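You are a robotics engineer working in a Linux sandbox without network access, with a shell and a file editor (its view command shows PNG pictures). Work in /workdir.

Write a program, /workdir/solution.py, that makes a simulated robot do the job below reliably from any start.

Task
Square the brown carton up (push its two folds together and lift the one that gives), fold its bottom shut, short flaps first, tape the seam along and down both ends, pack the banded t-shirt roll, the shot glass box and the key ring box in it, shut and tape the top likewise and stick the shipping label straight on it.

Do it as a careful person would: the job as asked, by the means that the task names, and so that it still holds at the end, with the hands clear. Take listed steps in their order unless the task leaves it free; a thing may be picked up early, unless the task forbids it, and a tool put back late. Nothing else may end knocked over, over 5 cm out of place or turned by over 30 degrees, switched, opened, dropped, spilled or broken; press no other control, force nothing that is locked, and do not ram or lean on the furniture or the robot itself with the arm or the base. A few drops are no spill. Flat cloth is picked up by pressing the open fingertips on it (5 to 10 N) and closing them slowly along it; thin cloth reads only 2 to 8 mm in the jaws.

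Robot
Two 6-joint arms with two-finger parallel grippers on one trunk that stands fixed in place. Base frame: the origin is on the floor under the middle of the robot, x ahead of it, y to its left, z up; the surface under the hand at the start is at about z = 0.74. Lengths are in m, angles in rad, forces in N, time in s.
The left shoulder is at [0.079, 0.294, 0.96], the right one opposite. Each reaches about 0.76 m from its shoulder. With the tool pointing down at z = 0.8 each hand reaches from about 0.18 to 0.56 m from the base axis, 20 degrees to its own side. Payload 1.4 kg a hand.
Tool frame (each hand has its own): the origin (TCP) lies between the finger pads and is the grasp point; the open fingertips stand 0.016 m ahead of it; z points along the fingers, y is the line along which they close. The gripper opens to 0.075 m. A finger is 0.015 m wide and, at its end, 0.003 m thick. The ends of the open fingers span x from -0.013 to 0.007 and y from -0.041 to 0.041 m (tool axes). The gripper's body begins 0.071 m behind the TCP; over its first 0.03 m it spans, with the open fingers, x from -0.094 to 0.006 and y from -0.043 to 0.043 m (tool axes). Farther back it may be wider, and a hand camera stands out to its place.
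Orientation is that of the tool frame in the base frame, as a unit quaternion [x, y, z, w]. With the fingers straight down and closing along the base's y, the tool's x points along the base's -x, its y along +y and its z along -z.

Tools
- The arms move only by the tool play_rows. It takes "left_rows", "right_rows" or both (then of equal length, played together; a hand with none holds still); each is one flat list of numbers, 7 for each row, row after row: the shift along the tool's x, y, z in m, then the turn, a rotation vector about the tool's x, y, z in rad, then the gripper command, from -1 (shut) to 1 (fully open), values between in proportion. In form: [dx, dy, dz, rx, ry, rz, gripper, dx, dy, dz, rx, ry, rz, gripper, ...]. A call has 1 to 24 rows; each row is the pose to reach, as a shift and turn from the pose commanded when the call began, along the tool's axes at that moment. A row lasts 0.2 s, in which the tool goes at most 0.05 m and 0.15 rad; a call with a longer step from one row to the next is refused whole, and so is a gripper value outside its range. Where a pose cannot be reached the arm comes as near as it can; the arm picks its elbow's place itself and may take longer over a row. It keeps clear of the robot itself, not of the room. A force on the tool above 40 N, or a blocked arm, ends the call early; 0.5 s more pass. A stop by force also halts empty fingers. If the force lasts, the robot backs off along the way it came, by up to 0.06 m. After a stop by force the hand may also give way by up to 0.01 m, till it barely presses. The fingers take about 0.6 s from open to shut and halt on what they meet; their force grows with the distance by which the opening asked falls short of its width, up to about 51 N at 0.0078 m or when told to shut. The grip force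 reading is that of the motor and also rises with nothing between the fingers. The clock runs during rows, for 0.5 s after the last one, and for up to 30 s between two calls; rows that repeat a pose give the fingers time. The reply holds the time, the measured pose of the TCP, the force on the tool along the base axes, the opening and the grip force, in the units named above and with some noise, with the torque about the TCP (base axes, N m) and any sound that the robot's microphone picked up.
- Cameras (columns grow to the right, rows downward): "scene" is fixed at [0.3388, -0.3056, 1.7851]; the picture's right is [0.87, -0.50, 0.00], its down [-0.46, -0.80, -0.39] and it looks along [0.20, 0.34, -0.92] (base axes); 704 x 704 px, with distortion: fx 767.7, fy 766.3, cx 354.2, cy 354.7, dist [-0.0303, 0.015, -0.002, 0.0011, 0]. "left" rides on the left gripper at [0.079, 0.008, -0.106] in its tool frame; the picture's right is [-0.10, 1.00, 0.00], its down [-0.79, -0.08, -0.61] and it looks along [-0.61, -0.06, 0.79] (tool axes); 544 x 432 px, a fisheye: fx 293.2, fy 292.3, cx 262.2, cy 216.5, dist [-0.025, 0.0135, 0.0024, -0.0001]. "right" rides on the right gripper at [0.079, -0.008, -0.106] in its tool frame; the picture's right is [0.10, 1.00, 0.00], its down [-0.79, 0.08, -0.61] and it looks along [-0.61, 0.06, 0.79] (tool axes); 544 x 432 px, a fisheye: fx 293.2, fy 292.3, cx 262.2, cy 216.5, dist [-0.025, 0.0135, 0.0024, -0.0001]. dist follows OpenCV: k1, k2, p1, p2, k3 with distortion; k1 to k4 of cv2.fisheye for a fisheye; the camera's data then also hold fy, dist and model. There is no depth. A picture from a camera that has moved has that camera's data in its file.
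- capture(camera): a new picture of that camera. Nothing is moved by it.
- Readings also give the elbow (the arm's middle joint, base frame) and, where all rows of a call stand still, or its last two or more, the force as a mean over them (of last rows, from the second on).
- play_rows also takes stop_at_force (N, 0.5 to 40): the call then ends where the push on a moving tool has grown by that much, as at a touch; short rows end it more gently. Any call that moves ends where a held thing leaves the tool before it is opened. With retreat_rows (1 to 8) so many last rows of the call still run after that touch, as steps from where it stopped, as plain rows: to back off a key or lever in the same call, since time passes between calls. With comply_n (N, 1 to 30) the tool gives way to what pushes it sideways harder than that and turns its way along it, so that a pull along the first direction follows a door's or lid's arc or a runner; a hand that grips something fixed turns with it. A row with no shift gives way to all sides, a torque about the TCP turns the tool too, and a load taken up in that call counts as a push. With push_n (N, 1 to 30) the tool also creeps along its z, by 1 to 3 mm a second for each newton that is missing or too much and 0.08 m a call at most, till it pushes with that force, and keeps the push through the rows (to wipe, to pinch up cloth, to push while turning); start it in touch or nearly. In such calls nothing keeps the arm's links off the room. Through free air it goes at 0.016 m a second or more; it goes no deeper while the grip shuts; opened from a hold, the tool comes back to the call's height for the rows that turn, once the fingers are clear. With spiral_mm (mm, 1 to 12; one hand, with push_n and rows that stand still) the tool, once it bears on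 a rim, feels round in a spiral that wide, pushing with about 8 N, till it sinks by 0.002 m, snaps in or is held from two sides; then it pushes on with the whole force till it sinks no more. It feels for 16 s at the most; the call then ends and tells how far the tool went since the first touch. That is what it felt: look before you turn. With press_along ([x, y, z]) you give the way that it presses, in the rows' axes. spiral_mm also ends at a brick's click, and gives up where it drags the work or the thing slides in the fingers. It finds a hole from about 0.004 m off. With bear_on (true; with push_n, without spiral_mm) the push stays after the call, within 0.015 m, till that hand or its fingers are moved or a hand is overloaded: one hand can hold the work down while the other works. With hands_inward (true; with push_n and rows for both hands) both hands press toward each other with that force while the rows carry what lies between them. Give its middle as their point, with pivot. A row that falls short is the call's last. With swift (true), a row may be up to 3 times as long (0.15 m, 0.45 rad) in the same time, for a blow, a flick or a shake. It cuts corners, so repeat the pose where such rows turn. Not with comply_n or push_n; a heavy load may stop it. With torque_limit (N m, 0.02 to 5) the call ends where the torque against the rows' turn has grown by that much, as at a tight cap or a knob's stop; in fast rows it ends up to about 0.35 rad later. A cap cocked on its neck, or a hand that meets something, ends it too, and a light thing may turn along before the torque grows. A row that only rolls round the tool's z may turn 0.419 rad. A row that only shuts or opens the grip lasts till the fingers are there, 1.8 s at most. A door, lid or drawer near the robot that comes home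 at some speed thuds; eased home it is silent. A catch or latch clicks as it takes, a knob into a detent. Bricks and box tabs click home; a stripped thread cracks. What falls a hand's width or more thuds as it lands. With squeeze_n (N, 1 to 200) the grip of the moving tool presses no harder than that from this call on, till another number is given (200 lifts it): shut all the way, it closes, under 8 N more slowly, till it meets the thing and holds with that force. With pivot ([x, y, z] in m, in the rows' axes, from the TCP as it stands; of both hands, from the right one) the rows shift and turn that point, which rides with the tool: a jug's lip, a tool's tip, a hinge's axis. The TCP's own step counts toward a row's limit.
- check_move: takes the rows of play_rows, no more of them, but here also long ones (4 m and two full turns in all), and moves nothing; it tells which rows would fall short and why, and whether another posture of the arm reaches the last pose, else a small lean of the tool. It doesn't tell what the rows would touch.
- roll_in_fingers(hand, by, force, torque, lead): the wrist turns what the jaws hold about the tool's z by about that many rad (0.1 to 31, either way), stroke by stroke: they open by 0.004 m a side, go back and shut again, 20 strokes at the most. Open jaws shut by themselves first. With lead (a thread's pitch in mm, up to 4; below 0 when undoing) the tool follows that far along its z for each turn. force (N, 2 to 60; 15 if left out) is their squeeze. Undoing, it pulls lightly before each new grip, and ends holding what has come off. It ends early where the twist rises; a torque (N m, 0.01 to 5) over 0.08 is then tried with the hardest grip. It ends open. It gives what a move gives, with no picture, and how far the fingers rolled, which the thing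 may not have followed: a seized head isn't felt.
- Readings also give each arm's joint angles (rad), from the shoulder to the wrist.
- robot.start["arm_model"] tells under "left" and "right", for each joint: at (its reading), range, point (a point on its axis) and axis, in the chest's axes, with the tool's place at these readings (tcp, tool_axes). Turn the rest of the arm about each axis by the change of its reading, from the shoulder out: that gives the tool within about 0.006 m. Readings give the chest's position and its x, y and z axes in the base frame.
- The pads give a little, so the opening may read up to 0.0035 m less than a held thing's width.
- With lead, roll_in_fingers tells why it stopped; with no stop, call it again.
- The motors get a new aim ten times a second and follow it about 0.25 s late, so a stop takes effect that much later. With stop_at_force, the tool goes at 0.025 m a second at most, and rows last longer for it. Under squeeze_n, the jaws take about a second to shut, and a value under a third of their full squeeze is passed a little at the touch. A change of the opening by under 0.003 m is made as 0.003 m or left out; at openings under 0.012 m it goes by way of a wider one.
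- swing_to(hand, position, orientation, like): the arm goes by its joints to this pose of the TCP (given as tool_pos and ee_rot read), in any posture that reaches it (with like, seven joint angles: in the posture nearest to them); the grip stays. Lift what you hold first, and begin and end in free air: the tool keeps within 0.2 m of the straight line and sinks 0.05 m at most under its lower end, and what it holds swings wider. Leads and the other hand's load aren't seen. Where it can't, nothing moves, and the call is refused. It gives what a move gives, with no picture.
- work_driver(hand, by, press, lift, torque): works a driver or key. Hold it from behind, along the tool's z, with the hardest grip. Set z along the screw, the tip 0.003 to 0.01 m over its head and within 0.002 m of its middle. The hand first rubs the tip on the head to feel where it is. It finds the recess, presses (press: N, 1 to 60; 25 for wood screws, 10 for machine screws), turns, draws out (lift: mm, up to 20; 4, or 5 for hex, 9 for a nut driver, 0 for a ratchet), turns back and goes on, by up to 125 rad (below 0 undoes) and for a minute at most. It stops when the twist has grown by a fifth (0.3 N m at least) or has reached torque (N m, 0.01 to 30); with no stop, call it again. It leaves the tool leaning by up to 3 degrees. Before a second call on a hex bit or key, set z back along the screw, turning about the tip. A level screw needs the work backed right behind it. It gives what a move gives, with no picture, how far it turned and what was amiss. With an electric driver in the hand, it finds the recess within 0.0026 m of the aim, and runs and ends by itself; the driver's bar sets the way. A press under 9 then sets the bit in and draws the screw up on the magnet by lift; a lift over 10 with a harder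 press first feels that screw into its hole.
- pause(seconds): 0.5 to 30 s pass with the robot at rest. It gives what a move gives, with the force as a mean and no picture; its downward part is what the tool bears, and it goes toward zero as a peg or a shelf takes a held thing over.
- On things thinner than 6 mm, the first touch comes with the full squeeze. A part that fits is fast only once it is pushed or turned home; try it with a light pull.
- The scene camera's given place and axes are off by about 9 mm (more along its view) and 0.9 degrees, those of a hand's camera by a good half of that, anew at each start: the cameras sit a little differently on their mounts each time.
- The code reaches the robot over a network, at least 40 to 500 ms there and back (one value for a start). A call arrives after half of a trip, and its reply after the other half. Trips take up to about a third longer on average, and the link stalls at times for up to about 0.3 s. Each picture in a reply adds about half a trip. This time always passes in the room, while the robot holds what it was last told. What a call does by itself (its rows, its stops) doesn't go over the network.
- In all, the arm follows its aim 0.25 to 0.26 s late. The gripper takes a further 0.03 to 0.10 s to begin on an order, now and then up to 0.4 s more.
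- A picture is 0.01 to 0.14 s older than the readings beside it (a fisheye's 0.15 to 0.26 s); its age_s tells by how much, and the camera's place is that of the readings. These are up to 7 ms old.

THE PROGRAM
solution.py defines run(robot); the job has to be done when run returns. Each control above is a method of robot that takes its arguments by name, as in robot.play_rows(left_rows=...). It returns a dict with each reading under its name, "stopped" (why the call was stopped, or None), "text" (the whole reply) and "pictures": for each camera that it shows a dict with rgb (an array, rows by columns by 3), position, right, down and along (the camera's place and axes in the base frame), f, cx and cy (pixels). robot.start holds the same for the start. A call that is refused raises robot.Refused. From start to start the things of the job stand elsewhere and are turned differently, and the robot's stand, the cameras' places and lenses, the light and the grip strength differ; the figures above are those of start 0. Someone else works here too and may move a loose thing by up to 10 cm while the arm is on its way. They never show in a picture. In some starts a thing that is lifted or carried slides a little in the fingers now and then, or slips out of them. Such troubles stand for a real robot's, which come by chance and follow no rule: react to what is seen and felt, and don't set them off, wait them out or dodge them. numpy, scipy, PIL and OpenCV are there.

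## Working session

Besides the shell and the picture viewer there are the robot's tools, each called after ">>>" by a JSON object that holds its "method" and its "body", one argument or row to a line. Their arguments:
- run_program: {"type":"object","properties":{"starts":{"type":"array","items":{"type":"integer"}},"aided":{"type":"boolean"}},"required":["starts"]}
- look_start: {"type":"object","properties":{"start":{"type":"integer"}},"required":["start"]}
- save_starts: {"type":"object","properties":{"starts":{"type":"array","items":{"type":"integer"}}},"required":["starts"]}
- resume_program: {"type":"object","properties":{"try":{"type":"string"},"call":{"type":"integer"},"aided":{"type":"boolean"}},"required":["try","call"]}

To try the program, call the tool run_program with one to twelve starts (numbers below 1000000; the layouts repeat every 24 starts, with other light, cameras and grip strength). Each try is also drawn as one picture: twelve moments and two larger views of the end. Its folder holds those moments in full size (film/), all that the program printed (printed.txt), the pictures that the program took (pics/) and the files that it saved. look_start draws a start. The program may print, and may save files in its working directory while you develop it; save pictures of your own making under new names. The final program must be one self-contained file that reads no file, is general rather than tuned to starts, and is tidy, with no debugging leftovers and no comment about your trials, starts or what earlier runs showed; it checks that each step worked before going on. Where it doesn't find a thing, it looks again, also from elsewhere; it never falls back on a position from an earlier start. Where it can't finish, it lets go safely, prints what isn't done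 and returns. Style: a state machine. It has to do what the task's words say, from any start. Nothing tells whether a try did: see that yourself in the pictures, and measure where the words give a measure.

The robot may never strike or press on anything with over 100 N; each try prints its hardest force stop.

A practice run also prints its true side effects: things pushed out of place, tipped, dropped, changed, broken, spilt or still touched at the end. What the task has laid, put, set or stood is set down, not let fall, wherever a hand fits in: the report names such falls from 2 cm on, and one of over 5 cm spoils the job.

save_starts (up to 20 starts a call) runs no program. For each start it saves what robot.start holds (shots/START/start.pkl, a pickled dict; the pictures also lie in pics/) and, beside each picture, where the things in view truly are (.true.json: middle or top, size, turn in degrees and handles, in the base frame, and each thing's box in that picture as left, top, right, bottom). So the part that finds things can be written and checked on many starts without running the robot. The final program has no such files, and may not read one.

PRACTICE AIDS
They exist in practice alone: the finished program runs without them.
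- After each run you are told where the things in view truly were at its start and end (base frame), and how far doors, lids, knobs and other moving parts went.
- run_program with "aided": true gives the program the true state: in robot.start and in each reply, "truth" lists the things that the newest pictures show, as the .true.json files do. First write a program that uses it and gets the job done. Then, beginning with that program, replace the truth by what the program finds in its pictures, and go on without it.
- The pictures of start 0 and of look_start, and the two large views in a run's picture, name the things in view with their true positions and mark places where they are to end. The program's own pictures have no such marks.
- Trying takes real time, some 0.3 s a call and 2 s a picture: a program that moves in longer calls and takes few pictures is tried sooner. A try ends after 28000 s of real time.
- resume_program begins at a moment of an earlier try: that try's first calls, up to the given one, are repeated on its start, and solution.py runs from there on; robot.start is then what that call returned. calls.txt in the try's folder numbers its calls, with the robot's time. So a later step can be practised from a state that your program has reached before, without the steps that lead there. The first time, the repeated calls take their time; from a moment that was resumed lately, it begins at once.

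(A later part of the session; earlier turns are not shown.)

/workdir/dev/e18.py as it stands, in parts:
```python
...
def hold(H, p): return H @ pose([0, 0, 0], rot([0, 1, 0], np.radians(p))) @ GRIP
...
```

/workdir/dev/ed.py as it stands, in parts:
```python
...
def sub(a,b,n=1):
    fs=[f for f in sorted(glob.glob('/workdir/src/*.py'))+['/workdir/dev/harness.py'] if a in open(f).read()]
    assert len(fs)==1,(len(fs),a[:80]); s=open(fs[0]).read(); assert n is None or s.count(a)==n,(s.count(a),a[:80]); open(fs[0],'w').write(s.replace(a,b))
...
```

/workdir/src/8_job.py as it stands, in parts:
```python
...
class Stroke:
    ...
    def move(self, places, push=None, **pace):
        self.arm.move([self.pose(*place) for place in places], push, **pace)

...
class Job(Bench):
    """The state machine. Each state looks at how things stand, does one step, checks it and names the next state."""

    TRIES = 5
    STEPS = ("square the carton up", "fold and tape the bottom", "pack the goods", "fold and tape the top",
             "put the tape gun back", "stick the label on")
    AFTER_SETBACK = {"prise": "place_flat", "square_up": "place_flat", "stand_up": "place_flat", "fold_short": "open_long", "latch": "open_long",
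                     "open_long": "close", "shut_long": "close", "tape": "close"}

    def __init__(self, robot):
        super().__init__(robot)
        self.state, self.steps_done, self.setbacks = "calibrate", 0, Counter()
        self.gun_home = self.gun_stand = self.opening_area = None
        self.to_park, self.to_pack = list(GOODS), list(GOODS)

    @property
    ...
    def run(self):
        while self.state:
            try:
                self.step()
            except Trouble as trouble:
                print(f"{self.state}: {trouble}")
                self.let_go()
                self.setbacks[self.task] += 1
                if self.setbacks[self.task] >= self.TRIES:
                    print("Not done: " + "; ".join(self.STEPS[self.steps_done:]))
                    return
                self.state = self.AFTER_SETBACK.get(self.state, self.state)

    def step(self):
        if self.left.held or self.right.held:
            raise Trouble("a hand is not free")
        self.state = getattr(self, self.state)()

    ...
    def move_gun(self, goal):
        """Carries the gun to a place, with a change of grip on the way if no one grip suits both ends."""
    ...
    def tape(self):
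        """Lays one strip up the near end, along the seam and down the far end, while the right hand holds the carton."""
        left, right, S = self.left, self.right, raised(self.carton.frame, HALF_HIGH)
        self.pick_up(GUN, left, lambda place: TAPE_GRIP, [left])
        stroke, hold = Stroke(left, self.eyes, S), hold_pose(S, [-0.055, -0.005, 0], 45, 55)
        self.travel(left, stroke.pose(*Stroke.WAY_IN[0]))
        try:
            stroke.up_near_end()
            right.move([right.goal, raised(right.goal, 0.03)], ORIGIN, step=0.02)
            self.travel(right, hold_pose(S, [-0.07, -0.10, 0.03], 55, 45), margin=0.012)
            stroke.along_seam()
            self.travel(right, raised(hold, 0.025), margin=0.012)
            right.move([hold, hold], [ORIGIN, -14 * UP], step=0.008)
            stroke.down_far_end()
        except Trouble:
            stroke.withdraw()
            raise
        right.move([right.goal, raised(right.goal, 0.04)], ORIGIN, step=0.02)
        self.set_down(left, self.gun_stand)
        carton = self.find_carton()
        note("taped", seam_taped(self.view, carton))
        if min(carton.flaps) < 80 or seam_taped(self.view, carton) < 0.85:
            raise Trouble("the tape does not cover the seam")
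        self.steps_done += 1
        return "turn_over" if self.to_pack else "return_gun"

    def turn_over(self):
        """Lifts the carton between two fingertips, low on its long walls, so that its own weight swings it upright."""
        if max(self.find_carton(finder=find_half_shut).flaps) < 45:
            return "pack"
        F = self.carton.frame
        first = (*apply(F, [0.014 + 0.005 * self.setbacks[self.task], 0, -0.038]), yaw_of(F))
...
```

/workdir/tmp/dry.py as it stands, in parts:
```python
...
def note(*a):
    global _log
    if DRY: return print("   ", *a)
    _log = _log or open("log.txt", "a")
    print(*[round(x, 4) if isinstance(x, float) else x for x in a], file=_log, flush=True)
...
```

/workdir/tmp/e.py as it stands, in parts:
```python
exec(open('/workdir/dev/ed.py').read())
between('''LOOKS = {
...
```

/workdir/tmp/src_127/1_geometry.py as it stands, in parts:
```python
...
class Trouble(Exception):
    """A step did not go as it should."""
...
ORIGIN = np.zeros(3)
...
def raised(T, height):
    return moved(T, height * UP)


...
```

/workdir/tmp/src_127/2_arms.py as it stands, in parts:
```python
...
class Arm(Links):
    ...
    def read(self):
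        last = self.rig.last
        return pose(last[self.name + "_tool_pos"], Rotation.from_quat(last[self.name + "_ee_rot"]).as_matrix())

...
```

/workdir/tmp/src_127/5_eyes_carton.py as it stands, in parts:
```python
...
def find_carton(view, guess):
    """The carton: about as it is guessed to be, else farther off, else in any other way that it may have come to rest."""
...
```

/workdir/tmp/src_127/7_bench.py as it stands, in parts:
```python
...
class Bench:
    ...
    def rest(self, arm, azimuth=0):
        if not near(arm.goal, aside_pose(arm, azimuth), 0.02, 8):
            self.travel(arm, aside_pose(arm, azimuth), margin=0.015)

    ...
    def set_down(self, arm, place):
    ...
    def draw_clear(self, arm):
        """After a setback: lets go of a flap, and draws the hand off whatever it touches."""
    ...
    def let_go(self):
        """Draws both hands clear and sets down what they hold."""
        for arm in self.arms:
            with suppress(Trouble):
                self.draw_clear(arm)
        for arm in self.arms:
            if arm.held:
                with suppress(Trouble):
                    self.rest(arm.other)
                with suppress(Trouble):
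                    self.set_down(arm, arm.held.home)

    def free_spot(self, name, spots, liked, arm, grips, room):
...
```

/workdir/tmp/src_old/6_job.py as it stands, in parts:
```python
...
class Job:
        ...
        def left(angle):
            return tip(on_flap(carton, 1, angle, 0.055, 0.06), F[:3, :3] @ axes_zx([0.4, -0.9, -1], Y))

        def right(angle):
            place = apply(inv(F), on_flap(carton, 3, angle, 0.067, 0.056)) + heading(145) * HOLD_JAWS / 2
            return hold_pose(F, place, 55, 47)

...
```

```bash
cd /workdir; for s in 324 326 332; do echo "--- $s"; grep -B4 -A5 "TROUBLE" runs/129_start$s/log.txt | cut -c1-170; done
```

```text
--- 324
spot t-shirt roll [  0.36   0.26 -15.  ] 0.025 0.26
== park #77 t=162
  #78 scene find_thing shot glass box [ 0.686 -0.099  0.74 ] yaw 156.9 (0.3s)
  #81 right still_there shot glass box 0.65 [5.  0.5 0. ]
** TROUBLE park #83 the shot glass box is not in the jaws ['park:1734', 'put_aside:1722', 'pick_up:1359']
== park #89 t=183
  #91 scene find_thing shot glass box [ 0.674 -0.099  0.74 ] yaw 160.2 (0.3s)
  #94 right still_there shot glass box 0.67 [ 4.4  1.1 -0.6]
spot shot glass box [  0.3   -0.42 105.  ] 0.025 0.22
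== park #102 t=212
--
opening room 0.7617 0.8904
== prise #116 t=240
slid 0.0101
ledge 0.007 [np.float64(0.0005503996825171331), np.float64(0.0022513567260386003)] [-0.119  0.109  0.008]
** TROUBLE prise #125 the fingers have missed the ledge ['prise:1824']
== place_flat #131 t=273
  #133 scene find_carton c [ 0.493 -0.094  0.752] yaw 81.6 up 0.00 shear 83 flaps [0. 0. 0. 0.] (0.6s)
opening room 0.6467 0.8904
== prise #133 t=277
slid 0.0087
--- 326
== pack #338 t=734
  #339 scene find_carton c [0.336 0.022 0.793] yaw 8.6 up 1.00 shear -0 flaps [-1. -0.  3.  2.] (2.9s)
  #341 scene find_thing key ring box [ 0.323 -0.399  0.74 ] yaw 45.3 (1.0s)
  #344 right still_there key ring box 0.89 [-0.5  1.  -0.8]
** TROUBLE pack #345 the key ring box is not in the jaws ['pack:2195', 'pick_up:1359']
== pack #351 t=760
  #352 scene find_carton c [0.337 0.022 0.793] yaw 8.7 up 1.00 shear 0 flaps [-1. -0.  3.  2.] (2.7s)
  #354 scene find_thing key ring box [ 0.273 -0.375  0.74 ] yaw 43.5 (0.9s)
  #358 right still_there key ring box 0.91 [-0.6  1.   0. ]
low [-0.     0.     0.004]
--- 332
== pack #339 t=806
  #340 scene find_carton c [0.348 0.025 0.793] yaw 5.1 up 1.00 shear -0 flaps [-1.  1.  3.  2.] (5.4s)
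  #342 scene find_thing key ring box [ 0.301 -0.437  0.74 ] yaw 0.3 (1.0s)
  #345 right still_there key ring box 0.91 [-2.5 -3.8  0. ]
** TROUBLE pack #346 the key ring box is not in the jaws ['pack:2195', 'pick_up:1359']
== pack #352 t=837
  #353 scene find_carton c [0.348 0.025 0.793] yaw 5.0 up 1.00 shear -1 flaps [-1.  2.  3.  2.] (18.6s)
  #355 scene find_thing key ring box None (0.4s)
  #358 scene find_thing key ring box None (0.7s)
  #361 right find_thing key ring box [ 0.266 -0.484  0.74 ] yaw 0.3 (1.1s)
```

```bash
cd /workdir; cp -r src tmp/src_129; cat dev/ed.py; python3 - <<'E'
exec(open('/workdir/dev/ed.py').read())
sub('''        right.move([right.goal, raised(right.goal, 0.04)], ORIGIN, step=0.02)
        self.set_down(left, self.gun_stand)
        carton = self.find_carton()
        note("taped"''','''        right.move([right.goal, raised(right.goal, 0.04)], ORIGIN, step=0.02)
        return "stow_gun"

    def stow_gun(self):
        """Lays the gun down again, or picks it up from where it has fallen."""
        if self.left.held:
            self.set_down(self.left, self.gun_stand)
        else:
            self.move_gun(self.gun_stand)
        return "check_tape"

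    def check_tape(self):
        carton = self.find_carton()
        note("taped"''')
sub('''"open_long": "close", "shut_long": "close", "tape": "close"}''','''"open_long": "close", "shut_long": "close", "tape": "fetch_gun", "check_tape": "close"}''')
sub('''                self.let_go()
                self.setbacks[self.task] += 1
                if self.setbacks[self.task] >= self.TRIES:
''','''                self.setbacks[self.task] += 1
                if not self.let_go() or self.setbacks[self.task] >= self.TRIES:
''')
sub('''        if self.left.held or self.right.held:
            raise Trouble("a hand is not free")
''','')
sub('''        """Draws both hands clear and sets down what they hold."""
        for arm in self.arms:
            with suppress(Trouble):
                self.draw_clear(arm)
        for arm in self.arms:
            if arm.held:
                with suppress(Trouble):
                    self.rest(arm.other)
                with suppress(Trouble):
                    self.set_down(arm, arm.held.home)
''','''        """Draws both hands clear and sets down what they hold. Tells whether they are free then."""
        for _ in range(4):
            for arm in self.arms:
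                with suppress(Trouble):
                    self.draw_clear(arm)
            for arm in self.arms:
                if arm.held:
                    with suppress(Trouble):
                        self.rest(arm.other)
                    with suppress(Trouble):
                        self.set_down(arm, arm.held.home)
            if not (self.left.held or self.right.held):
                return True
        return False
''')
E
grep -n "def step" -A3 src/8_job.py; cat src/5_eyes.py
```

```text
import glob
def sub(a,b,n=1):
    fs=[f for f in sorted(glob.glob('/workdir/src/*.py'))+['/workdir/dev/harness.py'] if a in open(f).read()]
    assert len(fs)==1,(len(fs),a[:80]); s=open(fs[0]).read(); assert n is None or s.count(a)==n,(s.count(a),a[:80]); open(fs[0],'w').write(s.replace(a,b))
def between(a,z,b):
    fs=[f for f in sorted(glob.glob('/workdir/src/*.py')) if a in open(f).read()]
    assert len(fs)==1,(len(fs),a[:80]); s=open(fs[0]).read(); assert s.count(a)==1,a; i=s.index(a); j=s.index(z,i) if z else len(s); open(fs[0],'w').write(s[:i]+b+s[j:])
229:    def step(self):
230-        self.state = getattr(self, self.state)()
231-
232-    def calibrate(self):
# ------------------------------------------------------------------------------------------------------------ seeing

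def polish(score, start, steps, halvings=4):
    """Climbs from a start to the nearest peak of a score that takes many rows of parameters at once."""
    best, steps = np.array(start, float), np.array(steps, float)
    stencil = grid(*[(0, -1, 1)] * len(best))
    for _ in range(60):
        tries = best + stencil * steps
        scores = score(tries)
        k = int(np.argmax(scores))
        best = tries[k]
        if k == 0:
            steps, halvings = steps / 2, halvings - 1
            if halvings < 0:
                break
    return best, float(scores[k])


def placed(points, spots):
    """Points of a thing's own frame for each row (x, y, yaw) of spots."""
    x, y, yaw = (spots[:, i, None] for i in range(3))
    a, b, z = points.T
    return np.stack([x + a * cos(yaw) - b * sin(yaw), y + a * sin(yaw) + b * cos(yaw), z + 0 * x], -1)


class Look:
    """How a thing looks from above: points of its top, in its own frame but at their true heights, and their tones.
    Points that stand for the table around it also have the direction that leads away from it."""

    def __init__(self, points, colours, cell=0.004, outward=None):
        self.points, self.tones, self.cell, self.outward = points, colours, cell, outward

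    @classmethod
    def painted(cls, spacing, *patches):
        """Patches painted one over the other, each (colour, height, x0, x1, y0, y1) or (colour, height, x, y, radius),
        in mm. A colour of None leaves the patch out, and TABLE_GREY stands for the table."""
        ticks = np.arange(-260 + spacing / 2, 260, spacing)
        points = grid(ticks, ticks, [0])
        colours, (x, y, _) = np.zeros((len(points), 4)), points.T
        for colour, height, *shape in patches:
            if len(shape) == 3:
                inside = np.hypot(x - shape[0], y - shape[1]) <= shape[2]
            else:
                inside = (shape[0] <= x) & (x <= shape[1]) & (shape[2] <= y) & (y <= shape[3])
            colours[inside], points[inside, 2] = (*colour, 1) if colour else 0, height
        used = colours[:, 3] > 0
        soft = cv2.GaussianBlur(colours.reshape(len(ticks), -1, 4), (0, 0), 1.1 / spacing).reshape(-1, 4)[used]
        points, on_thing = points[used] / 1000, (colours[used, :3] != TABLE_GREY).any(1)
        flat = points * [1, 1, 0]
        outward = flat - flat[on_thing][KDTree(flat[on_thing]).query(flat)[1]]
        return cls(points + TABLE * UP, tones(soft[:, :3] / soft[:, 3:]), max(0.004, 0.002 * spacing),
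                   outward / (np.linalg.norm(outward, axis=1, keepdims=True) + 1e-9))

    def likeness(self, view, points, shown=slice(None)):
        """How well the picture matches at each set of places for the points: 1 if fully, 0 if not at all."""
        seen, wanted = view.sample(view.tones, points[..., shown, :]), self.tones[shown]
        seen, wanted = seen - seen.mean(-2, keepdims=True), wanted - wanted.mean(0)
        return 2 * (seen * wanted).sum((-1, -2)) / ((seen ** 2).sum((-1, -2)) + (wanted ** 2).sum())

    def candidates(self, view, low, high, count=5):
        """The spots between two corners where the thing is most likely to lie."""
        n = int(np.linalg.norm(self.points[:, :2], axis=1).max() / self.cell) + 1
        xs, ys = (np.arange(a - n * self.cell, b + n * self.cell, self.cell / 2) for a, b in zip(low, high))
        plan = view.sample(view.tones, grid(xs, ys, [np.median(self.points[:, 2])])).reshape(len(xs), len(ys), 3)
        plan = cv2.resize(plan, None, fx=0.5, fy=0.5, interpolation=cv2.INTER_AREA)
        yaws, scores = np.arange(0, 360, 10), []
        for yaw in yaws:
            cells = tuple(np.round(placed(self.points, np.array([[0, 0, yaw]]))[0, :, :2] / self.cell).astype(int).T + n)
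            mask, pattern = np.zeros((2 * n + 1,) * 2, np.float32), np.zeros((2 * n + 1,) * 2 + (3,), np.float32)
            np.add.at(mask, cells, 1 / len(self.points))
            np.add.at(pattern, cells, (self.tones - self.tones.mean(0)) / len(self.points))
            means = [cv2.matchTemplate(image, mask, cv2.TM_CCORR) for image in (*cv2.split(plan), (plan ** 2).sum(-1))]
            spread = means[3] - sum(mean ** 2 for mean in means[:3])
            scores.append(2 * cv2.matchTemplate(plan, pattern, cv2.TM_CCORR) / (spread + self.tones.var(0).sum()))
        scores, spots = np.array(scores), []
        for _ in range(count):
            k, i, j = np.unravel_index(np.argmax(scores), scores.shape)
            spots.append((low[0] + i * self.cell, low[1] + j * self.cell, yaws[k]))
            scores[np.abs(wrapped(yaws - yaws[k])) < 60, max(i - 5, 0):i + 6, max(j - 5, 0):j + 6] = -1
        return np.array(spots)

    def fit(self, view, spot, least_shown=0.88, core=0.075):
        """The spot (x, y, yaw) nearby that matches best, and its likeness, if enough of the thing's core is in sight."""
        ray = rot(UP, -spot[2]) @ (view.eye - [*spot[:2], TABLE])
        past_sides = np.abs(self.outward @ ray / ray[2]) * (self.points[:, 2] - TABLE)
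        points, radii = self.points + self.outward * past_sides[:, None], np.linalg.norm(self.points[:, :2], axis=1)
        shown = view.shows(placed(points, np.array([spot]))[0])
        if min(shown[radii < core].mean(), shown.mean() + 0.3) < least_shown:
            return None, -1.0
        steps = self.cell * np.array([1, 1, np.degrees(1 / radii.mean())])
        return polish(lambda spots: self.likeness(view, placed(points, spots), shown), spot, steps, 5)

    def find(self, view, low=(0.18, -0.55), high=(0.78, 0.62)):
        return max((self.fit(view, spot) for spot in self.candidates(view, low, high)), key=lambda match: match[1])


TABLE_GREY, WHITE, DARK, RED, AMBER, BROWN = (140, 140, 140), (190, 190, 190), (42, 43, 47), (160, 52, 48), (150, 95, 42), (150, 116, 80)
BLUES = (125, 160, 175), (85, 132, 162), (62, 98, 145), (50, 62, 108)
KEY_RING_TOP = (((200, 165, 190), 26, -44, 44, -24, 24), ((195, 90, 145), 26, -17, 0, 16), ((205, 175, 75), 26, -17, 0, 6),
                ((135, 112, 132), 26, 15, 38, 1, 11), ((135, 112, 132), 26, 13, 40, -11, -1))
LOOKS = {
    "t-shirt roll": Look.painted(
        2.5, (TABLE_GREY, 20, -88, 88, -39, 39), (None, 0, -81, 81, -32, 32), (DARK, 36, -73, 73, -22, 22),
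        ((190, 150, 105), 38, -25, 25, -22, 22), ((215, 210, 210), 40, -16, 16, -11, 11), ((220, 125, 70), 40, 0, 0, 9)),
    "shot glass box": Look.painted(
        1.5, (WHITE, 45, -43, 43, -21, 21), ((125, 125, 128), 45, 11, 36, 1, 9), ((120, 120, 123), 45, 8, 40, -9, -2),
        *[(blue, 45, x, 10.4 - 7.2 * k + 1.7 * cos(24 * (x + 30 + 2.4 * k)), 2) for x in range(-35, -1) for k, blue in enumerate(BLUES)]),
    "key ring box": Look.painted(1.5, *KEY_RING_TOP),
    GUN: Look.painted(
        3, (TABLE_GREY, 25, -75, 55, -33, 33), (None, 0, -68, 60, -22, 22), (RED, 44, -58, 58, -10, 10), (AMBER, 53, 127, 27, 52),
        (RED, 55, 127, 27, 37), (DARK, 56, 234, -33, 10)),
    LABEL: Look.painted(
        2, (DARK, 75, -30, 80, -56, 56), (WHITE, 75, -57, 57, -38, 38), ((115, 115, 115), 75, -45, -21, -26, 26),
        ((155, 155, 155), 75, 10, 50, -15, 33))}
OUTLINES = {"key ring box": Look.painted(1.5, (TABLE_GREY, 13, -56, 56, -36, 36), (None, 0, -48, 48, -28, 28), *KEY_RING_TOP)}
LIKE_ENOUGH = {"shot glass box": 0.68, GUN: 0.8, LABEL: 0.85}
FLAT_LOOK = Look.painted(4, (TABLE_GREY, 5, -205, 205, -147, 147), (BROWN, 8, -182, 182, -125, 125), ((70, 55, 40), 10, 28, 32, -122, -52),
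                         ((70, 55, 40), 10, 28, 32, 52, 122))
PRINT_LOOK = Look.painted(1.5, (WHITE, 0, -38, 36, -34, 34), ((115, 115, 115), 0, -38, -21, -26, 26),
                          *[((140, 140, 140), 0, x - 1.6, x + 1.6, low, 31) for x, low in ((-6, -30), (3, -32), (14, -10), (21, -30), (28, -6))])


def misturned(view, name, spot):
    """Whether a round print has matched at a wrong angle: the thing's outline then fits better another way."""
    if name not in OUTLINES:
        return False
    look = OUTLINES[name]
    starts = [spot, *look.candidates(view, spot[:2] - 0.036, spot[:2] + 0.036, 4)]
    best, _ = max((look.fit(view, start, 0.4) for start in starts), key=lambda match: match[1])
    return best is not None and abs(wrapped(best[2] - spot[2])) > 20


def find_thing(view, name, was=None):
    """The pose of a loose thing: near where it was, if that is given, or else anywhere on the table."""
    for area in [(was[:2, 3] - 0.15, was[:2, 3] + 0.15), ()] if was is not None else [()]:
        spot, likeness = LOOKS[name].find(view, *area)
        if likeness > LIKE_ENOUGH.get(name, 0.74) and not misturned(view, name, spot):
            return level(spot[0], spot[1], HEIGHTS.get(name, TABLE), spot[2])
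    return None


def still_there(view, name, place):
    """Whether the part of a thing that is in sight shows at the given place."""
    spot, likeness = LOOKS[name].fit(view, (*place[:2, 3], yaw_of(place)), 0.4)
    return likeness > 0.62 and near(level(spot[0], spot[1], place[2, 3], spot[2]), place, 0.008, 6) and not misturned(view, name, spot)


def find_flat(view):
    """The flat carton. Only its slots tell one fold from the other, so both ways round are tried on the same part of the picture."""
    spot, likeness = FLAT_LOOK.find(view, (0.25, -0.2), (0.68, 0.3))
    if likeness > 0.5:
        spot, likeness = max((FLAT_LOOK.fit(view, spot + [0, 0, turn], 0.85, 0.3) for turn in (0, 180)), key=lambda match: match[1])
    return lying(*spot, FLAT_SHEAR) if likeness > 0.5 else None


def label_error(view, frame, droops=(0,)):
    """How the label's print is shifted and turned from a frame. While it hangs it droops from its nip by about one of the angles."""
    def points(rows):
        x, y, _ = np.moveaxis(placed(PRINT_LOOK.points, rows) - LABEL_NIP, -1, 0)
        return apply(frame, LABEL_NIP + np.stack([x * cos(rows[:, 3:]), y, -x * sin(rows[:, 3:])], -1))

    def likeness(rows):
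        return PRINT_LOOK.likeness(view, points(rows), shown)

    shown = ~view.outside(points(np.array([[0, 0, 0, np.mean(droops)]]))[0])
    if shown.mean() < 0.8:
        return None
    starts = []
    for droop in droops:
        rows = grid(np.arange(-0.018, 0.019, 0.002), np.arange(-0.02, 0.021, 0.008), range(-20, 21, 4), [droop])
        starts.append(polish(likeness, rows[np.argmax(likeness(rows))], (0.001, 0.002, 1, 2 * (droop > 0))))
    (x, y, turn, droop), score = max(starts, key=lambda start: start[1])
    note("label print", 1000 * x, 1000 * y, turn, droop, score)
    return level(x, y, 0, turn) if score > 0.6 and max(abs(x), abs(y)) < 0.024 else None


def gun_grip(view, tool):
    """The grip on the gun, which may have slid and turned between the pads, from the amber roll under the hand's camera."""
    gun, ring = tool @ inv(TAPE_GRIP), np.array([heading(a) for a in range(0, 360, 6)])

    def slip(x, y, turn):
        return pose(TAPE_GRIP[:3, 3] + [x, y, 0], rot(Y, turn)) @ pose(-TAPE_GRIP[:3, 3])

    def contrast(slips, width):
        circles = ROLL_TOP + ring[:, None] * np.array([[0.0535 - width], [0.0535 + width]])
        points = np.array([apply(gun @ slip(*numbers), circles) for numbers in slips])
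        step, shown = np.diff(view.sample(view.tones, points), axis=-2)[..., 0, :], ~view.outside(points, 12).any(-1)
        return (np.clip(np.abs(step[..., 0]) - step[..., 2], -0.3, 0.6) * shown).sum(-1) / (shown.sum(-1) + 3)

    slips = grid(np.linspace(-0.018, 0.018, 13), (-0.002, 0.001), range(-15, 16, 3))
    best = slips[np.argmax(contrast(slips, 0.002))]
    for width in (0.001, 0.0005, 0.00025):
        best = polish(lambda tries: contrast(tries, width), best, (width, width, 1000 * width), 3)[0]
    if contrast([best], 0.001)[0] < 0.36:
        raise Trouble("the tape gun does not sit in the hand as it should")
    return inv(slip(*best)) @ TAPE_GRIP


def clutter_map(views, boxes):
    """For each cell of the table, the distance to the nearest cell that no view shows bare or under one of the boxes."""
    cells = grid(*[corner + MAP_CELL * np.arange(n) for corner, n in zip(MAP_CORNER, MAP_SHAPE)], [TABLE])
    bare, known = np.zeros(len(cells), bool), np.zeros(len(cells), bool)
    for view in views:
        light = cv2.GaussianBlur(np.log(view.rgb.astype(np.float32).mean(-1) + 8), (0, 0), 1.0)
        slope = np.hypot(cv2.Sobel(light, -1, 1, 0), cv2.Sobel(light, -1, 0, 1)) / 8
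        shown, brightness = view.shows(cells), view.sample(light, cells)
        smooth = shown & (view.sample(cv2.dilate(slope, np.ones((3, 3))), cells) < 0.09)
        bare |= smooth & (brightness > np.percentile(brightness[smooth], 70) - 0.85)
        known |= np.any([view.behind(cells, shape, 0.014) for shape in boxes], 0) & ~view.outside(cells)
    free = (bare | known | (cells[:, 0] < TABLE_EDGE + 0.02)).reshape(MAP_SHAPE).astype(np.uint8)
    _, islands, sizes, _ = cv2.connectedComponentsWithStats(1 - free)
    free[sizes[islands, cv2.CC_STAT_AREA] < 12] = 1
    return cv2.distanceTransform(free, cv2.DIST_L2, 5) * MAP_CELL
```

```bash
cd /workdir
time dev/dryall 0 5 2>&1 | tail -12 | cut -c1-200; dev/build CHECKS=False
```

```text
start 0 [0. 0.]
    !!CLUTTER park 1735:pick_up<put_aside right -0.007
    !!CLUTTER park 1735:grip<pick_up<put_aside right -0.007
start 5 [-0.05  0.05]
    !!CLUTTER park 1735:pick_up<put_aside right -0.013
    !!CLUTTER park 1735:grip<pick_up<put_aside right -0.013
real	0m36.239s
user	1m9.388s
sys	0m0.827s
```

>>> {"method": "run_program", "body": {
  "starts": [336,337,338,339,340,341,342,343,344,345,346,347]
}}

```text
start 336: the program ran to its end; ended at 1347 s after 526 calls; force stops 0; side effects: none; picture: runs/130_start336/film.png
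truly, at the start (base frame, m): banded t-shirt roll middle [0.368, 0.309, 0.76], turned 27.0 degrees; brown carton inside top [0.519, 0.143, 0.818], turned -118.0 degrees; shot glass box middle [0.532, -0.226, 0.762], turned -144.0 degrees; key ring box middle [0.299, -0.115, 0.753], turned 166.0 degrees; shipping label middle [0.698, -0.099, 0.815], turned -119.0 degrees; brown carton front bottom flap middle [0.48, 0.164, 0.742], turned to 0.0 degrees (shut 90.0, open 0.0); brown carton left bottom flap middle [0.497, 0.189, 0.748], turned to 0.0 degrees (shut 90.0, open 0.0); silicone wrap middle [0.472, -0.398, 0.772], turned -90.0 degrees; brown carton back bottom flap middle [0.41, 0.031, 0.751], turned to 0.0 degrees (shut 90.0, open 0.0); silicone wrap middle [0.472, -0.315, 0.772], turned -90.0 degrees; brown carton right bottom flap middle [0.4, 0.003, 0.744], turned to -0.0 degrees (shut 90.0, open 0.0); brown carton left wall middle [0.573, 0.149, 0.748], turned to 2.0 degrees (shut 90.0, open 0.0); brown carton back wall middle [0.489, -0.01, 0.751], turned to 178.0 degrees (shut 90.0, open 0.0); silicone wrap middle [0.555, -0.398, 0.772], turned -90.0 degrees; oven rack middle [0.532, -0.54, 0.799], turned -90.0 degrees; white shot glass middle [0.467, -0.676, 0.78], turned -90.0 degrees
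truly, at the end (base frame, m): brown carton middle [0.383, 0.079, 0.792], turned 28.0 degrees; shipping label middle [0.414, 0.035, 0.845], turned -61.0 degrees; folded printed t-shirt middle [0.388, 0.566, 0.792], turned -90.0 degrees; silicone wrap middle [0.472, -0.398, 0.772], turned -90.0 degrees; folded printed t-shirt middle [0.394, 0.56, 0.771], turned -89.0 degrees; silicone wrap middle [0.472, -0.315, 0.772], turned -90.0 degrees; folded printed t-shirt middle [0.397, 0.565, 0.75], turned -91.0 degrees; silicone wrap middle [0.555, -0.398, 0.772], turned -90.0 degrees; silicone wrap middle [0.555, -0.315, 0.772], turned -90.0 degrees; brown carton front top flap middle [0.401, 0.045, 0.843], turned to 90.2 degrees (shut 90.0, open 0.0); oven rack middle [0.532, -0.54, 0.799], turned -90.0 degrees; brown carton left top flap middle [0.358, -0.02, 0.839], turned to 89.9 degrees (shut 90.0, open 0.0); brown carton left wall middle [0.325, -0.039, 0.792], turned to 89.5 degrees (shut 90.0, open 0.0); white shot glass middle [0.467, -0.676, 0.78], turned -90.0 degrees; brown carton right top flap middle [0.48, 0.043, 0.839], turned to 89.9 degrees (shut 90.0, open 0.0); brown carton back top flap middle [0.438, -0.022, 0.843], turned to 90.1 degrees (shut 90.0, open 0.0)
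truly, parts that move: brown carton front bottom flap turns from 90 (shut) to 0 (open) degrees: 0 at the start, -7.5 to 90.3 on the way, 90 at the end; brown carton left bottom flap turns from 90 (shut) to 0 (open) degrees: 0 at the start, 0 to 98.6 on the way, 89.7 at the end; brown carton back bottom flap turns from 90 (shut) to 0 (open) degrees: 0 at the start, -6.9 to 90.3 on the way, 90 at the end; brown carton right bottom flap turns from 90 (shut) to 0 (open) degrees: -0 at the start, -0.1 to 93.4 on the way, 89.7 at the end; brown carton left wall turns from 90 (shut) to 0 (open) degrees: 2 at the start, 2 to 135 on the way, 89.5 at the end; brown carton back wall turns from 90 (shut) to 0 (open) degrees: 178 at the start, 45 to 178 on the way, 90.5 at the end; brown carton right wall turns from 90 (shut) to 0 (open) degrees: 2 at the start, 2 to 135 on the way, 89.5 at the end; brown carton right top flap turns from 90 (shut) to 0 (open) degrees: -0 at the start, -0.8 to 96.8 on the way, 89.9 at the end

start 337: the program ran to its end; ended at 1332 s after 583 calls; force stops 0; side effects: none; picture: runs/130_start337/film.png
truly, at the start (base frame, m): banded t-shirt roll middle [0.426, 0.371, 0.76], turned 81.0 degrees; brown carton inside top [0.511, 0.166, 0.818], turned -107.0 degrees; shot glass box middle [0.591, -0.169, 0.762], turned -99.0 degrees; key ring box middle [0.406, -0.133, 0.753], turned -25.0 degrees; shipping label middle [0.681, -0.152, 0.815], turned -90.0 degrees; silicone wrap middle [0.472, -0.348, 0.772], turned -90.0 degrees; brown carton back bottom flap middle [0.424, 0.036, 0.751], turned to 0.0 degrees (shut 90.0, open 0.0); brown carton front bottom flap middle [0.468, 0.179, 0.742], turned to 0.0 degrees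 (shut 90.0, open 0.0); brown carton left bottom flap middle [0.481, 0.206, 0.748], turned to 0.0 degrees (shut 90.0, open 0.0); brown carton right bottom flap middle [0.419, 0.006, 0.744], turned to -0.0 degrees (shut 90.0, open 0.0); silicone wrap middle [0.472, -0.265, 0.772], turned -90.0 degrees; white shot glass middle [0.467, -0.626, 0.78], turned -90.0 degrees; oven rack middle [0.532, -0.49, 0.799], turned -90.0 degrees; silicone wrap middle [0.555, -0.348, 0.772], turned -90.0 degrees; brown carton back wall middle [0.509, 0.009, 0.751], turned to 178.0 degrees (shut 90.0, open 0.0); brown carton left wall middle [0.562, 0.181, 0.748], turned to 2.0 degrees (shut 90.0, open 0.0)
truly, at the end (base frame, m): brown carton middle [0.376, 0.077, 0.792], turned 28.0 degrees; shipping label middle [0.403, 0.033, 0.845], turned -61.0 degrees; silicone wrap middle [0.472, -0.348, 0.772], turned -90.0 degrees; silicone wrap middle [0.472, -0.265, 0.772], turned -90.0 degrees; folded printed t-shirt middle [0.388, 0.616, 0.792], turned -90.0 degrees; folded printed t-shirt middle [0.394, 0.61, 0.771], turned -89.0 degrees; silicone wrap middle [0.555, -0.348, 0.772], turned -90.0 degrees; folded printed t-shirt middle [0.397, 0.614, 0.75], turned -91.0 degrees; oven rack middle [0.532, -0.49, 0.799], turned -90.0 degrees; white shot glass middle [0.467, -0.626, 0.78], turned -90.0 degrees; silicone wrap middle [0.555, -0.265, 0.772], turned -90.0 degrees; brown carton front top flap middle [0.394, 0.043, 0.843], turned to 90.2 degrees (shut 90.0, open 0.0); brown carton left top flap middle [0.351, -0.023, 0.839], turned to 89.9 degrees (shut 90.0, open 0.0); brown carton left wall middle [0.318, -0.041, 0.792], turned to 89.8 degrees (shut 90.0, open 0.0); brown carton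 right top flap middle [0.473, 0.04, 0.839], turned to 89.9 degrees (shut 90.0, open 0.0); brown carton back top flap middle [0.43, -0.026, 0.843], turned to 90.0 degrees (shut 90.0, open 0.0)
truly, parts that move: brown carton back bottom flap turns from 90 (shut) to 0 (open) degrees: 0 at the start, -6.8 to 90.3 on the way, 90 at the end; brown carton front bottom flap turns from 90 (shut) to 0 (open) degrees: 0 at the start, -7.3 to 90.3 on the way, 90 at the end; brown carton left bottom flap turns from 90 (shut) to 0 (open) degrees: 0 at the start, -0.2 to 95.3 on the way, 89.7 at the end; brown carton right bottom flap turns from 90 (shut) to 0 (open) degrees: -0 at the start, -1.3 to 95.1 on the way, 89.7 at the end; brown carton back wall turns from 90 (shut) to 0 (open) degrees: 178 at the start, 45 to 178 on the way, 90.2 at the end; brown carton left wall turns from 90 (shut) to 0 (open) degrees: 2 at the start, 2 to 135 on the way, 89.8 at the end; brown carton right wall turns from 90 (shut) to 0 (open) degrees: 2 at the start, 2 to 135 on the way, 89.8 at the end; brown carton back top flap turns from 90 (shut) to 0 (open) degrees: 0 at the start, -1.8 to 90.3 on the way, 90 at the end
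park: the shot glass box is not in the jaws
park: the shot glass box is not in the jaws
park: the shot glass box is not in the jaws
park: the shot glass box is not in the jaws

start 338: the program ran to its end; ended at 1143 s after 559 calls; force stops 0; side effects: none; picture: runs/130_start338/film.png
truly, at the start (base frame, m): banded t-shirt roll middle [0.31, 0.285, 0.76], turned -67.0 degrees; brown carton inside top [0.416, 0.047, 0.818], turned -74.0 degrees; shot glass box middle [0.509, -0.247, 0.762], turned 134.0 degrees; key ring box middle [0.267, -0.152, 0.753], turned 75.0 degrees; shipping label middle [0.649, -0.244, 0.815], turned -104.0 degrees; brown carton left bottom flap middle [0.369, 0.064, 0.748], turned to 0.0 degrees (shut 90.0, open 0.0); silicone wrap middle [0.422, -0.448, 0.772], turned -90.0 degrees; brown carton front bottom flap middle [0.374, 0.034, 0.742], turned to 0.0 degrees (shut 90.0, open 0.0); brown carton left wall middle [0.45, 0.088, 0.748], turned to 2.0 degrees (shut 90.0, open 0.0); oven rack middle [0.482, -0.59, 0.799], turned -90.0 degrees; white shot glass middle [0.417, -0.726, 0.78], turned -90.0 degrees; silicone wrap middle [0.422, -0.365, 0.772], turned -90.0 degrees; silicone wrap middle [0.505, -0.448, 0.772], turned -90.0 degrees; brown carton left top flap middle [0.532, 0.112, 0.748], turned to 0.0 degrees (shut 90.0, open 0.0); silicone wrap middle [0.505, -0.365, 0.772], turned -90.0 degrees; brown carton front top flap middle [0.544, 0.084, 0.742], turned to 0.0 degrees (shut 90.0, open 0.0)
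truly, at the end (base frame, m): brown carton middle [0.382, 0.071, 0.792], turned 29.0 degrees; shipping label middle [0.411, 0.024, 0.845], turned -61.0 degrees; folded printed t-shirt middle [0.338, 0.516, 0.792], turned -90.0 degrees; folded printed t-shirt middle [0.344, 0.51, 0.771], turned -89.0 degrees; silicone wrap middle [0.422, -0.365, 0.772], turned -90.0 degrees; folded printed t-shirt middle [0.347, 0.514, 0.75], turned -91.0 degrees; silicone wrap middle [0.422, -0.448, 0.772], turned -90.0 degrees; silicone wrap middle [0.505, -0.365, 0.772], turned -90.0 degrees; silicone wrap middle [0.505, -0.448, 0.772], turned -90.0 degrees; oven rack middle [0.482, -0.59, 0.799], turned -90.0 degrees; brown carton front top flap middle [0.4, 0.037, 0.843], turned to 90.2 degrees (shut 90.0, open 0.0); brown carton left wall middle [0.326, -0.048, 0.792], turned to 89.6 degrees (shut 90.0, open 0.0); brown carton left top flap middle [0.359, -0.029, 0.839], turned to 89.9 degrees (shut 90.0, open 0.0); brown carton right top flap middle [0.479, 0.037, 0.839], turned to 89.9 degrees (shut 90.0, open 0.0); brown carton back top flap middle [0.438, -0.03, 0.843], turned to 90.1 degrees (shut 90.0, open 0.0); brown carton back wall middle [0.457, -0.063, 0.792], turned to 90.4 degrees (shut 90.0, open 0.0)
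truly, parts that move: brown carton left bottom flap turns from 90 (shut) to 0 (open) degrees: 0 at the start, -2.6 to 95.3 on the way, 89.7 at the end; brown carton front bottom flap turns from 90 (shut) to 0 (open) degrees: 0 at the start, -8.7 to 90.3 on the way, 90 at the end; brown carton left wall turns from 90 (shut) to 0 (open) degrees: 2 at the start, 2 to 135 on the way, 89.6 at the end; brown carton left top flap turns from 90 (shut) to 0 (open) degrees: 0 at the start, 0 to 92.9 on the way, 89.9 at the end; brown carton front top flap turns from 90 (shut) to 0 (open) degrees: 0 at the start, -2.3 to 90.3 on the way, 90.2 at the end; brown carton back bottom flap turns from 90 (shut) to 0 (open) degrees: 0 at the start, -9.7 to 90.3 on the way, 90 at the end; brown carton right bottom flap turns from 90 (shut) to 0 (open) degrees: -0 at the start, -0 to 93.5 on the way, 89.7 at the end; brown carton back wall turns from 90 (shut) to 0 (open) degrees: 178 at the start, 45 to 178 on the way, 90.4 at the end
pack: stopped in row 3 (right hand): the held thing left the tool; the commanded pose is now the measured one

start 339: the program ran to its end; ended at 1564 s after 541 calls; force stops 0; side effects: none; picture: runs/130_start339/film.png
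truly, at the start (base frame, m): banded t-shirt roll middle [0.341, 0.232, 0.76], turned -50.0 degrees; brown carton inside top [0.455, 0.009, 0.818], turned -82.0 degrees; shot glass box middle [0.315, -0.15, 0.762], turned 37.0 degrees; key ring box middle [0.55, -0.323, 0.753], turned 132.0 degrees; shipping label middle [0.696, -0.291, 0.815], turned -102.0 degrees; brown carton left bottom flap middle [0.411, 0.032, 0.748], turned to 0.0 degrees (shut 90.0, open 0.0); brown carton front bottom flap middle [0.411, 0.002, 0.742], turned to 0.0 degrees (shut 90.0, open 0.0); brown carton left wall middle [0.495, 0.045, 0.748], turned to 2.0 degrees (shut 90.0, open 0.0); silicone wrap middle [0.472, -0.498, 0.772], turned -90.0 degrees; brown carton back bottom flap middle [0.433, -0.146, 0.751], turned to 0.0 degrees (shut 90.0, open 0.0); silicone wrap middle [0.472, -0.415, 0.772], turned -90.0 degrees; brown carton right bottom flap middle [0.442, -0.175, 0.744], turned to -0.0 degrees (shut 90.0, open 0.0); brown carton left top flap middle [0.579, 0.057, 0.748], turned to 0.0 degrees (shut 90.0, open 0.0); brown carton back wall middle [0.521, -0.133, 0.751], turned to 178.0 degrees (shut 90.0, open 0.0); brown carton front top flap middle [0.587, 0.028, 0.742], turned to 0.0 degrees (shut 90.0, open 0.0); silicone wrap middle [0.555, -0.498, 0.772], turned -90.0 degrees
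truly, at the end (base frame, m): brown carton middle [0.384, 0.076, 0.792], turned 28.0 degrees; shipping label middle [0.411, 0.029, 0.845], turned -62.0 degrees; folded printed t-shirt middle [0.388, 0.466, 0.792], turned -90.0 degrees; folded printed t-shirt middle [0.394, 0.46, 0.771], turned -89.0 degrees; folded printed t-shirt middle [0.397, 0.465, 0.75], turned -91.0 degrees; silicone wrap middle [0.472, -0.415, 0.772], turned -90.0 degrees; silicone wrap middle [0.472, -0.498, 0.772], turned -90.0 degrees; silicone wrap middle [0.555, -0.415, 0.772], turned -90.0 degrees; silicone wrap middle [0.555, -0.498, 0.772], turned -90.0 degrees; brown carton front top flap middle [0.402, 0.043, 0.843], turned to 90.2 degrees (shut 90.0, open 0.0); brown carton left top flap middle [0.36, -0.023, 0.839], turned to 89.9 degrees (shut 90.0, open 0.0); brown carton left wall middle [0.326, -0.041, 0.792], turned to 89.6 degrees (shut 90.0, open 0.0); brown carton back top flap middle [0.439, -0.025, 0.843], turned to 90.1 degrees (shut 90.0, open 0.0); brown carton back wall middle [0.456, -0.059, 0.792], turned to 90.4 degrees (shut 90.0, open 0.0); brown carton right top flap middle [0.481, 0.04, 0.839], turned to 89.9 degrees (shut 90.0, open 0.0); oven rack middle [0.532, -0.64, 0.799], turned -90.0 degrees
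truly, parts that move: brown carton left bottom flap turns from 90 (shut) to 0 (open) degrees: 0 at the start, 0 to 97.4 on the way, 89.7 at the end; brown carton front bottom flap turns from 90 (shut) to 0 (open) degrees: 0 at the start, -7.6 to 90.3 on the way, 90 at the end; brown carton left wall turns from 90 (shut) to 0 (open) degrees: 2 at the start, 2 to 135 on the way, 89.6 at the end; brown carton back bottom flap turns from 90 (shut) to 0 (open) degrees: 0 at the start, -12.9 to 90.3 on the way, 90 at the end; brown carton right bottom flap turns from 90 (shut) to 0 (open) degrees: -0 at the start, -0.3 to 93.9 on the way, 89.7 at the end; brown carton left top flap turns from 90 (shut) to 0 (open) degrees: 0 at the start, -5.6 to 95 on the way, 89.9 at the end; brown carton back wall turns from 90 (shut) to 0 (open) degrees: 178 at the start, 45 to 178 on the way, 90.4 at the end; brown carton front top flap turns from 90 (shut) to 0 (open) degrees: 0 at the start, -1 to 90.3 on the way, 90.2 at the end

start 340: the program ran to its end; ended at 1237 s after 555 calls; force stops 0; side effects: none; picture: runs/130_start340/film.png
truly, at the start (base frame, m): brown carton middle [0.483, 0.121, 0.742], turned -61.0 degrees; banded t-shirt roll middle [0.435, 0.366, 0.76], turned 175.0 degrees; brown carton inside top [0.444, 0.1, 0.818], turned -61.0 degrees; shot glass box middle [0.583, -0.215, 0.762], turned -84.0 degrees; key ring box middle [0.385, -0.162, 0.753], turned 72.0 degrees; shipping label middle [0.712, -0.18, 0.815], turned -84.0 degrees; brown carton left bottom flap middle [0.394, 0.106, 0.748], turned to 0.0 degrees (shut 90.0, open 0.0); brown carton left wall middle [0.469, 0.148, 0.748], turned to 2.0 degrees (shut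 90.0, open 0.0); brown carton front bottom flap middle [0.406, 0.078, 0.742], turned to 0.0 degrees (shut 90.0, open 0.0); silicone wrap middle [0.472, -0.398, 0.772], turned -90.0 degrees; brown carton left top flap middle [0.543, 0.189, 0.748], turned to 0.0 degrees (shut 90.0, open 0.0); brown carton front top flap middle [0.561, 0.165, 0.742], turned to 0.0 degrees (shut 90.0, open 0.0); silicone wrap middle [0.472, -0.315, 0.772], turned -90.0 degrees; brown carton back bottom flap middle [0.479, -0.053, 0.751], turned to 0.0 degrees (shut 90.0, open 0.0); silicone wrap middle [0.555, -0.398, 0.772], turned -90.0 degrees; oven rack middle [0.532, -0.54, 0.799], turned -90.0 degrees
truly, at the end (base frame, m): brown carton middle [0.385, 0.078, 0.792], turned 28.0 degrees; shipping label middle [0.411, 0.03, 0.845], turned -62.0 degrees; silicone wrap middle [0.472, -0.398, 0.772], turned -90.0 degrees; folded printed t-shirt middle [0.388, 0.566, 0.792], turned -90.0 degrees; silicone wrap middle [0.472, -0.315, 0.772], turned -90.0 degrees; folded printed t-shirt middle [0.394, 0.56, 0.771], turned -89.0 degrees; folded printed t-shirt middle [0.397, 0.564, 0.75], turned -91.0 degrees; silicone wrap middle [0.555, -0.398, 0.772], turned -90.0 degrees; silicone wrap middle [0.555, -0.315, 0.772], turned -90.0 degrees; oven rack middle [0.532, -0.54, 0.799], turned -90.0 degrees; brown carton front top flap middle [0.403, 0.045, 0.843], turned to 90.2 degrees (shut 90.0, open 0.0); brown carton left top flap middle [0.361, -0.021, 0.839], turned to 89.9 degrees (shut 90.0, open 0.0); brown carton left wall middle [0.327, -0.039, 0.792], turned to 89.7 degrees (shut 90.0, open 0.0); white shot glass middle [0.467, -0.676, 0.78], turned -90.0 degrees; brown carton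 back top flap middle [0.44, -0.023, 0.843], turned to 90.1 degrees (shut 90.0, open 0.0); brown carton back wall middle [0.457, -0.057, 0.792], turned to 90.3 degrees (shut 90.0, open 0.0)
truly, parts that move: brown carton left bottom flap turns from 90 (shut) to 0 (open) degrees: 0 at the start, -4.5 to 96.4 on the way, 89.7 at the end; brown carton left wall turns from 90 (shut) to 0 (open) degrees: 2 at the start, 2 to 135 on the way, 89.7 at the end; brown carton front bottom flap turns from 90 (shut) to 0 (open) degrees: 0 at the start, -7.3 to 90.3 on the way, 90 at the end; brown carton left top flap turns from 90 (shut) to 0 (open) degrees: 0 at the start, -1.9 to 92.9 on the way, 89.9 at the end; brown carton front top flap turns from 90 (shut) to 0 (open) degrees: 0 at the start, -1.8 to 90.3 on the way, 90.2 at the end; brown carton back bottom flap turns from 90 (shut) to 0 (open) degrees: 0 at the start, -7.5 to 90.3 on the way, 90 at the end; brown carton right bottom flap turns from 90 (shut) to 0 (open) degrees: -0 at the start, -0.8 to 92.6 on the way, 89.7 at the end; brown carton back wall turns from 90 (shut) to 0 (open) degrees: 178 at the start, 45 to 178 on the way, 90.3 at the end

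start 341: the program ran to its end; ended at 294 s after 151 calls; force stops 0; side effects: none; picture: runs/130_start341/film.png
truly, at the start (base frame, m): banded t-shirt roll middle [0.305, 0.055, 0.76], turned -91.0 degrees; brown carton inside top [0.43, 0.189, 0.818], turned -86.0 degrees; shot glass box middle [0.469, -0.14, 0.762], turned -164.0 degrees; key ring box middle [0.297, -0.179, 0.753], turned -123.0 degrees; shipping label middle [0.622, -0.125, 0.815], turned -90.0 degrees; brown carton left bottom flap middle [0.387, 0.216, 0.748], turned to 0.0 degrees (shut 90.0, open 0.0); brown carton front bottom flap middle [0.386, 0.185, 0.742], turned to 0.0 degrees (shut 90.0, open 0.0); white shot glass middle [0.417, -0.626, 0.78], turned -90.0 degrees; silicone wrap middle [0.422, -0.348, 0.772], turned -90.0 degrees; oven rack middle [0.482, -0.49, 0.799], turned -90.0 degrees; brown carton left wall middle [0.472, 0.222, 0.748], turned to 2.0 degrees (shut 90.0, open 0.0); silicone wrap middle [0.505, -0.348, 0.772], turned -90.0 degrees; brown carton back bottom flap middle [0.397, 0.036, 0.751], turned to 0.0 degrees (shut 90.0, open 0.0); silicone wrap middle [0.422, -0.265, 0.772], turned -90.0 degrees; brown carton right bottom flap middle [0.403, 0.006, 0.744], turned to -0.0 degrees (shut 90.0, open 0.0); brown carton back wall middle [0.486, 0.042, 0.751], turned to 178.0 degrees (shut 90.0, open 0.0)
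truly, at the end (base frame, m): brown carton middle [0.474, 0.192, 0.742], turned -86.0 degrees; banded t-shirt roll middle [0.282, 0.318, 0.76], turned 59.0 degrees; brown carton inside top [0.43, 0.189, 0.818], turned -86.0 degrees; shot glass box middle [0.283, -0.3, 0.762], turned 165.0 degrees; key ring box middle [0.22, -0.17, 0.753], turned -133.0 degrees; shipping label middle [0.622, -0.125, 0.815], turned -90.0 degrees; brown carton right bottom flap middle [0.403, 0.006, 0.744], turned to -0.0 degrees (shut 90.0, open 0.0); brown carton back bottom flap middle [0.397, 0.036, 0.751], turned to 0.0 degrees (shut 90.0, open 0.0); silicone wrap middle [0.422, -0.265, 0.772], turned -90.0 degrees; brown carton right wall middle [0.488, 0.012, 0.744], turned to 2.0 degrees (shut 90.0, open 0.0); brown carton back wall middle [0.486, 0.042, 0.751], turned to 178.0 degrees (shut 90.0, open 0.0); brown carton left bottom flap middle [0.387, 0.216, 0.748], turned to 0.0 degrees (shut 90.0, open 0.0); silicone wrap middle [0.422, -0.348, 0.772], turned -90.0 degrees; silicone wrap middle [0.505, -0.265, 0.772], turned -90.0 degrees; brown carton front bottom flap middle [0.386, 0.185, 0.742], turned to 0.0 degrees (shut 90.0, open 0.0); brown carton left wall middle [0.472, 0.222, 0.748], turned to 2.0 degrees (shut 90.0, open 0.0)
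truly, parts that move: brown carton left bottom flap turns from 90 (shut) to 0 (open) degrees: 0 at the start, 0 to 0 on the way, 0 at the end; brown carton front bottom flap turns from 90 (shut) to 0 (open) degrees: 0 at the start, 0 to 0 on the way, 0 at the end; brown carton left wall turns from 90 (shut) to 0 (open) degrees: 2 at the start, 2 to 2 on the way, 2 at the end; brown carton back bottom flap turns from 90 (shut) to 0 (open) degrees: 0 at the start, 0 to 0 on the way, 0 at the end; brown carton right bottom flap turns from 90 (shut) to 0 (open) degrees: -0 at the start, -0 to -0 on the way, -0 at the end; brown carton back wall turns from 90 (shut) to 0 (open) degrees: 178 at the start, 178 to 178 on the way, 178 at the end; brown carton left top flap turns from 90 (shut) to 0 (open) degrees: 0 at the start, 0 to 0 on the way, 0 at the end; brown carton right wall turns from 90 (shut) to 0 (open) degrees: 2 at the start, 2 to 2 on the way, 2 at the end
park: the key ring box is not in the jaws
park: the key ring box is not in the jaws
park: the key ring box is not in the jaws
park: the key ring box is not in the jaws
park: the key ring box is not in the jaws
Not done: square the carton up; fold and tape the bottom; pack the goods; fold and tape the top; put the tape gun back; stick the label on

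start 342: the program ran to its end; ended at 1147 s after 558 calls; force stops 0; side effects: none; picture: runs/130_start342/film.png
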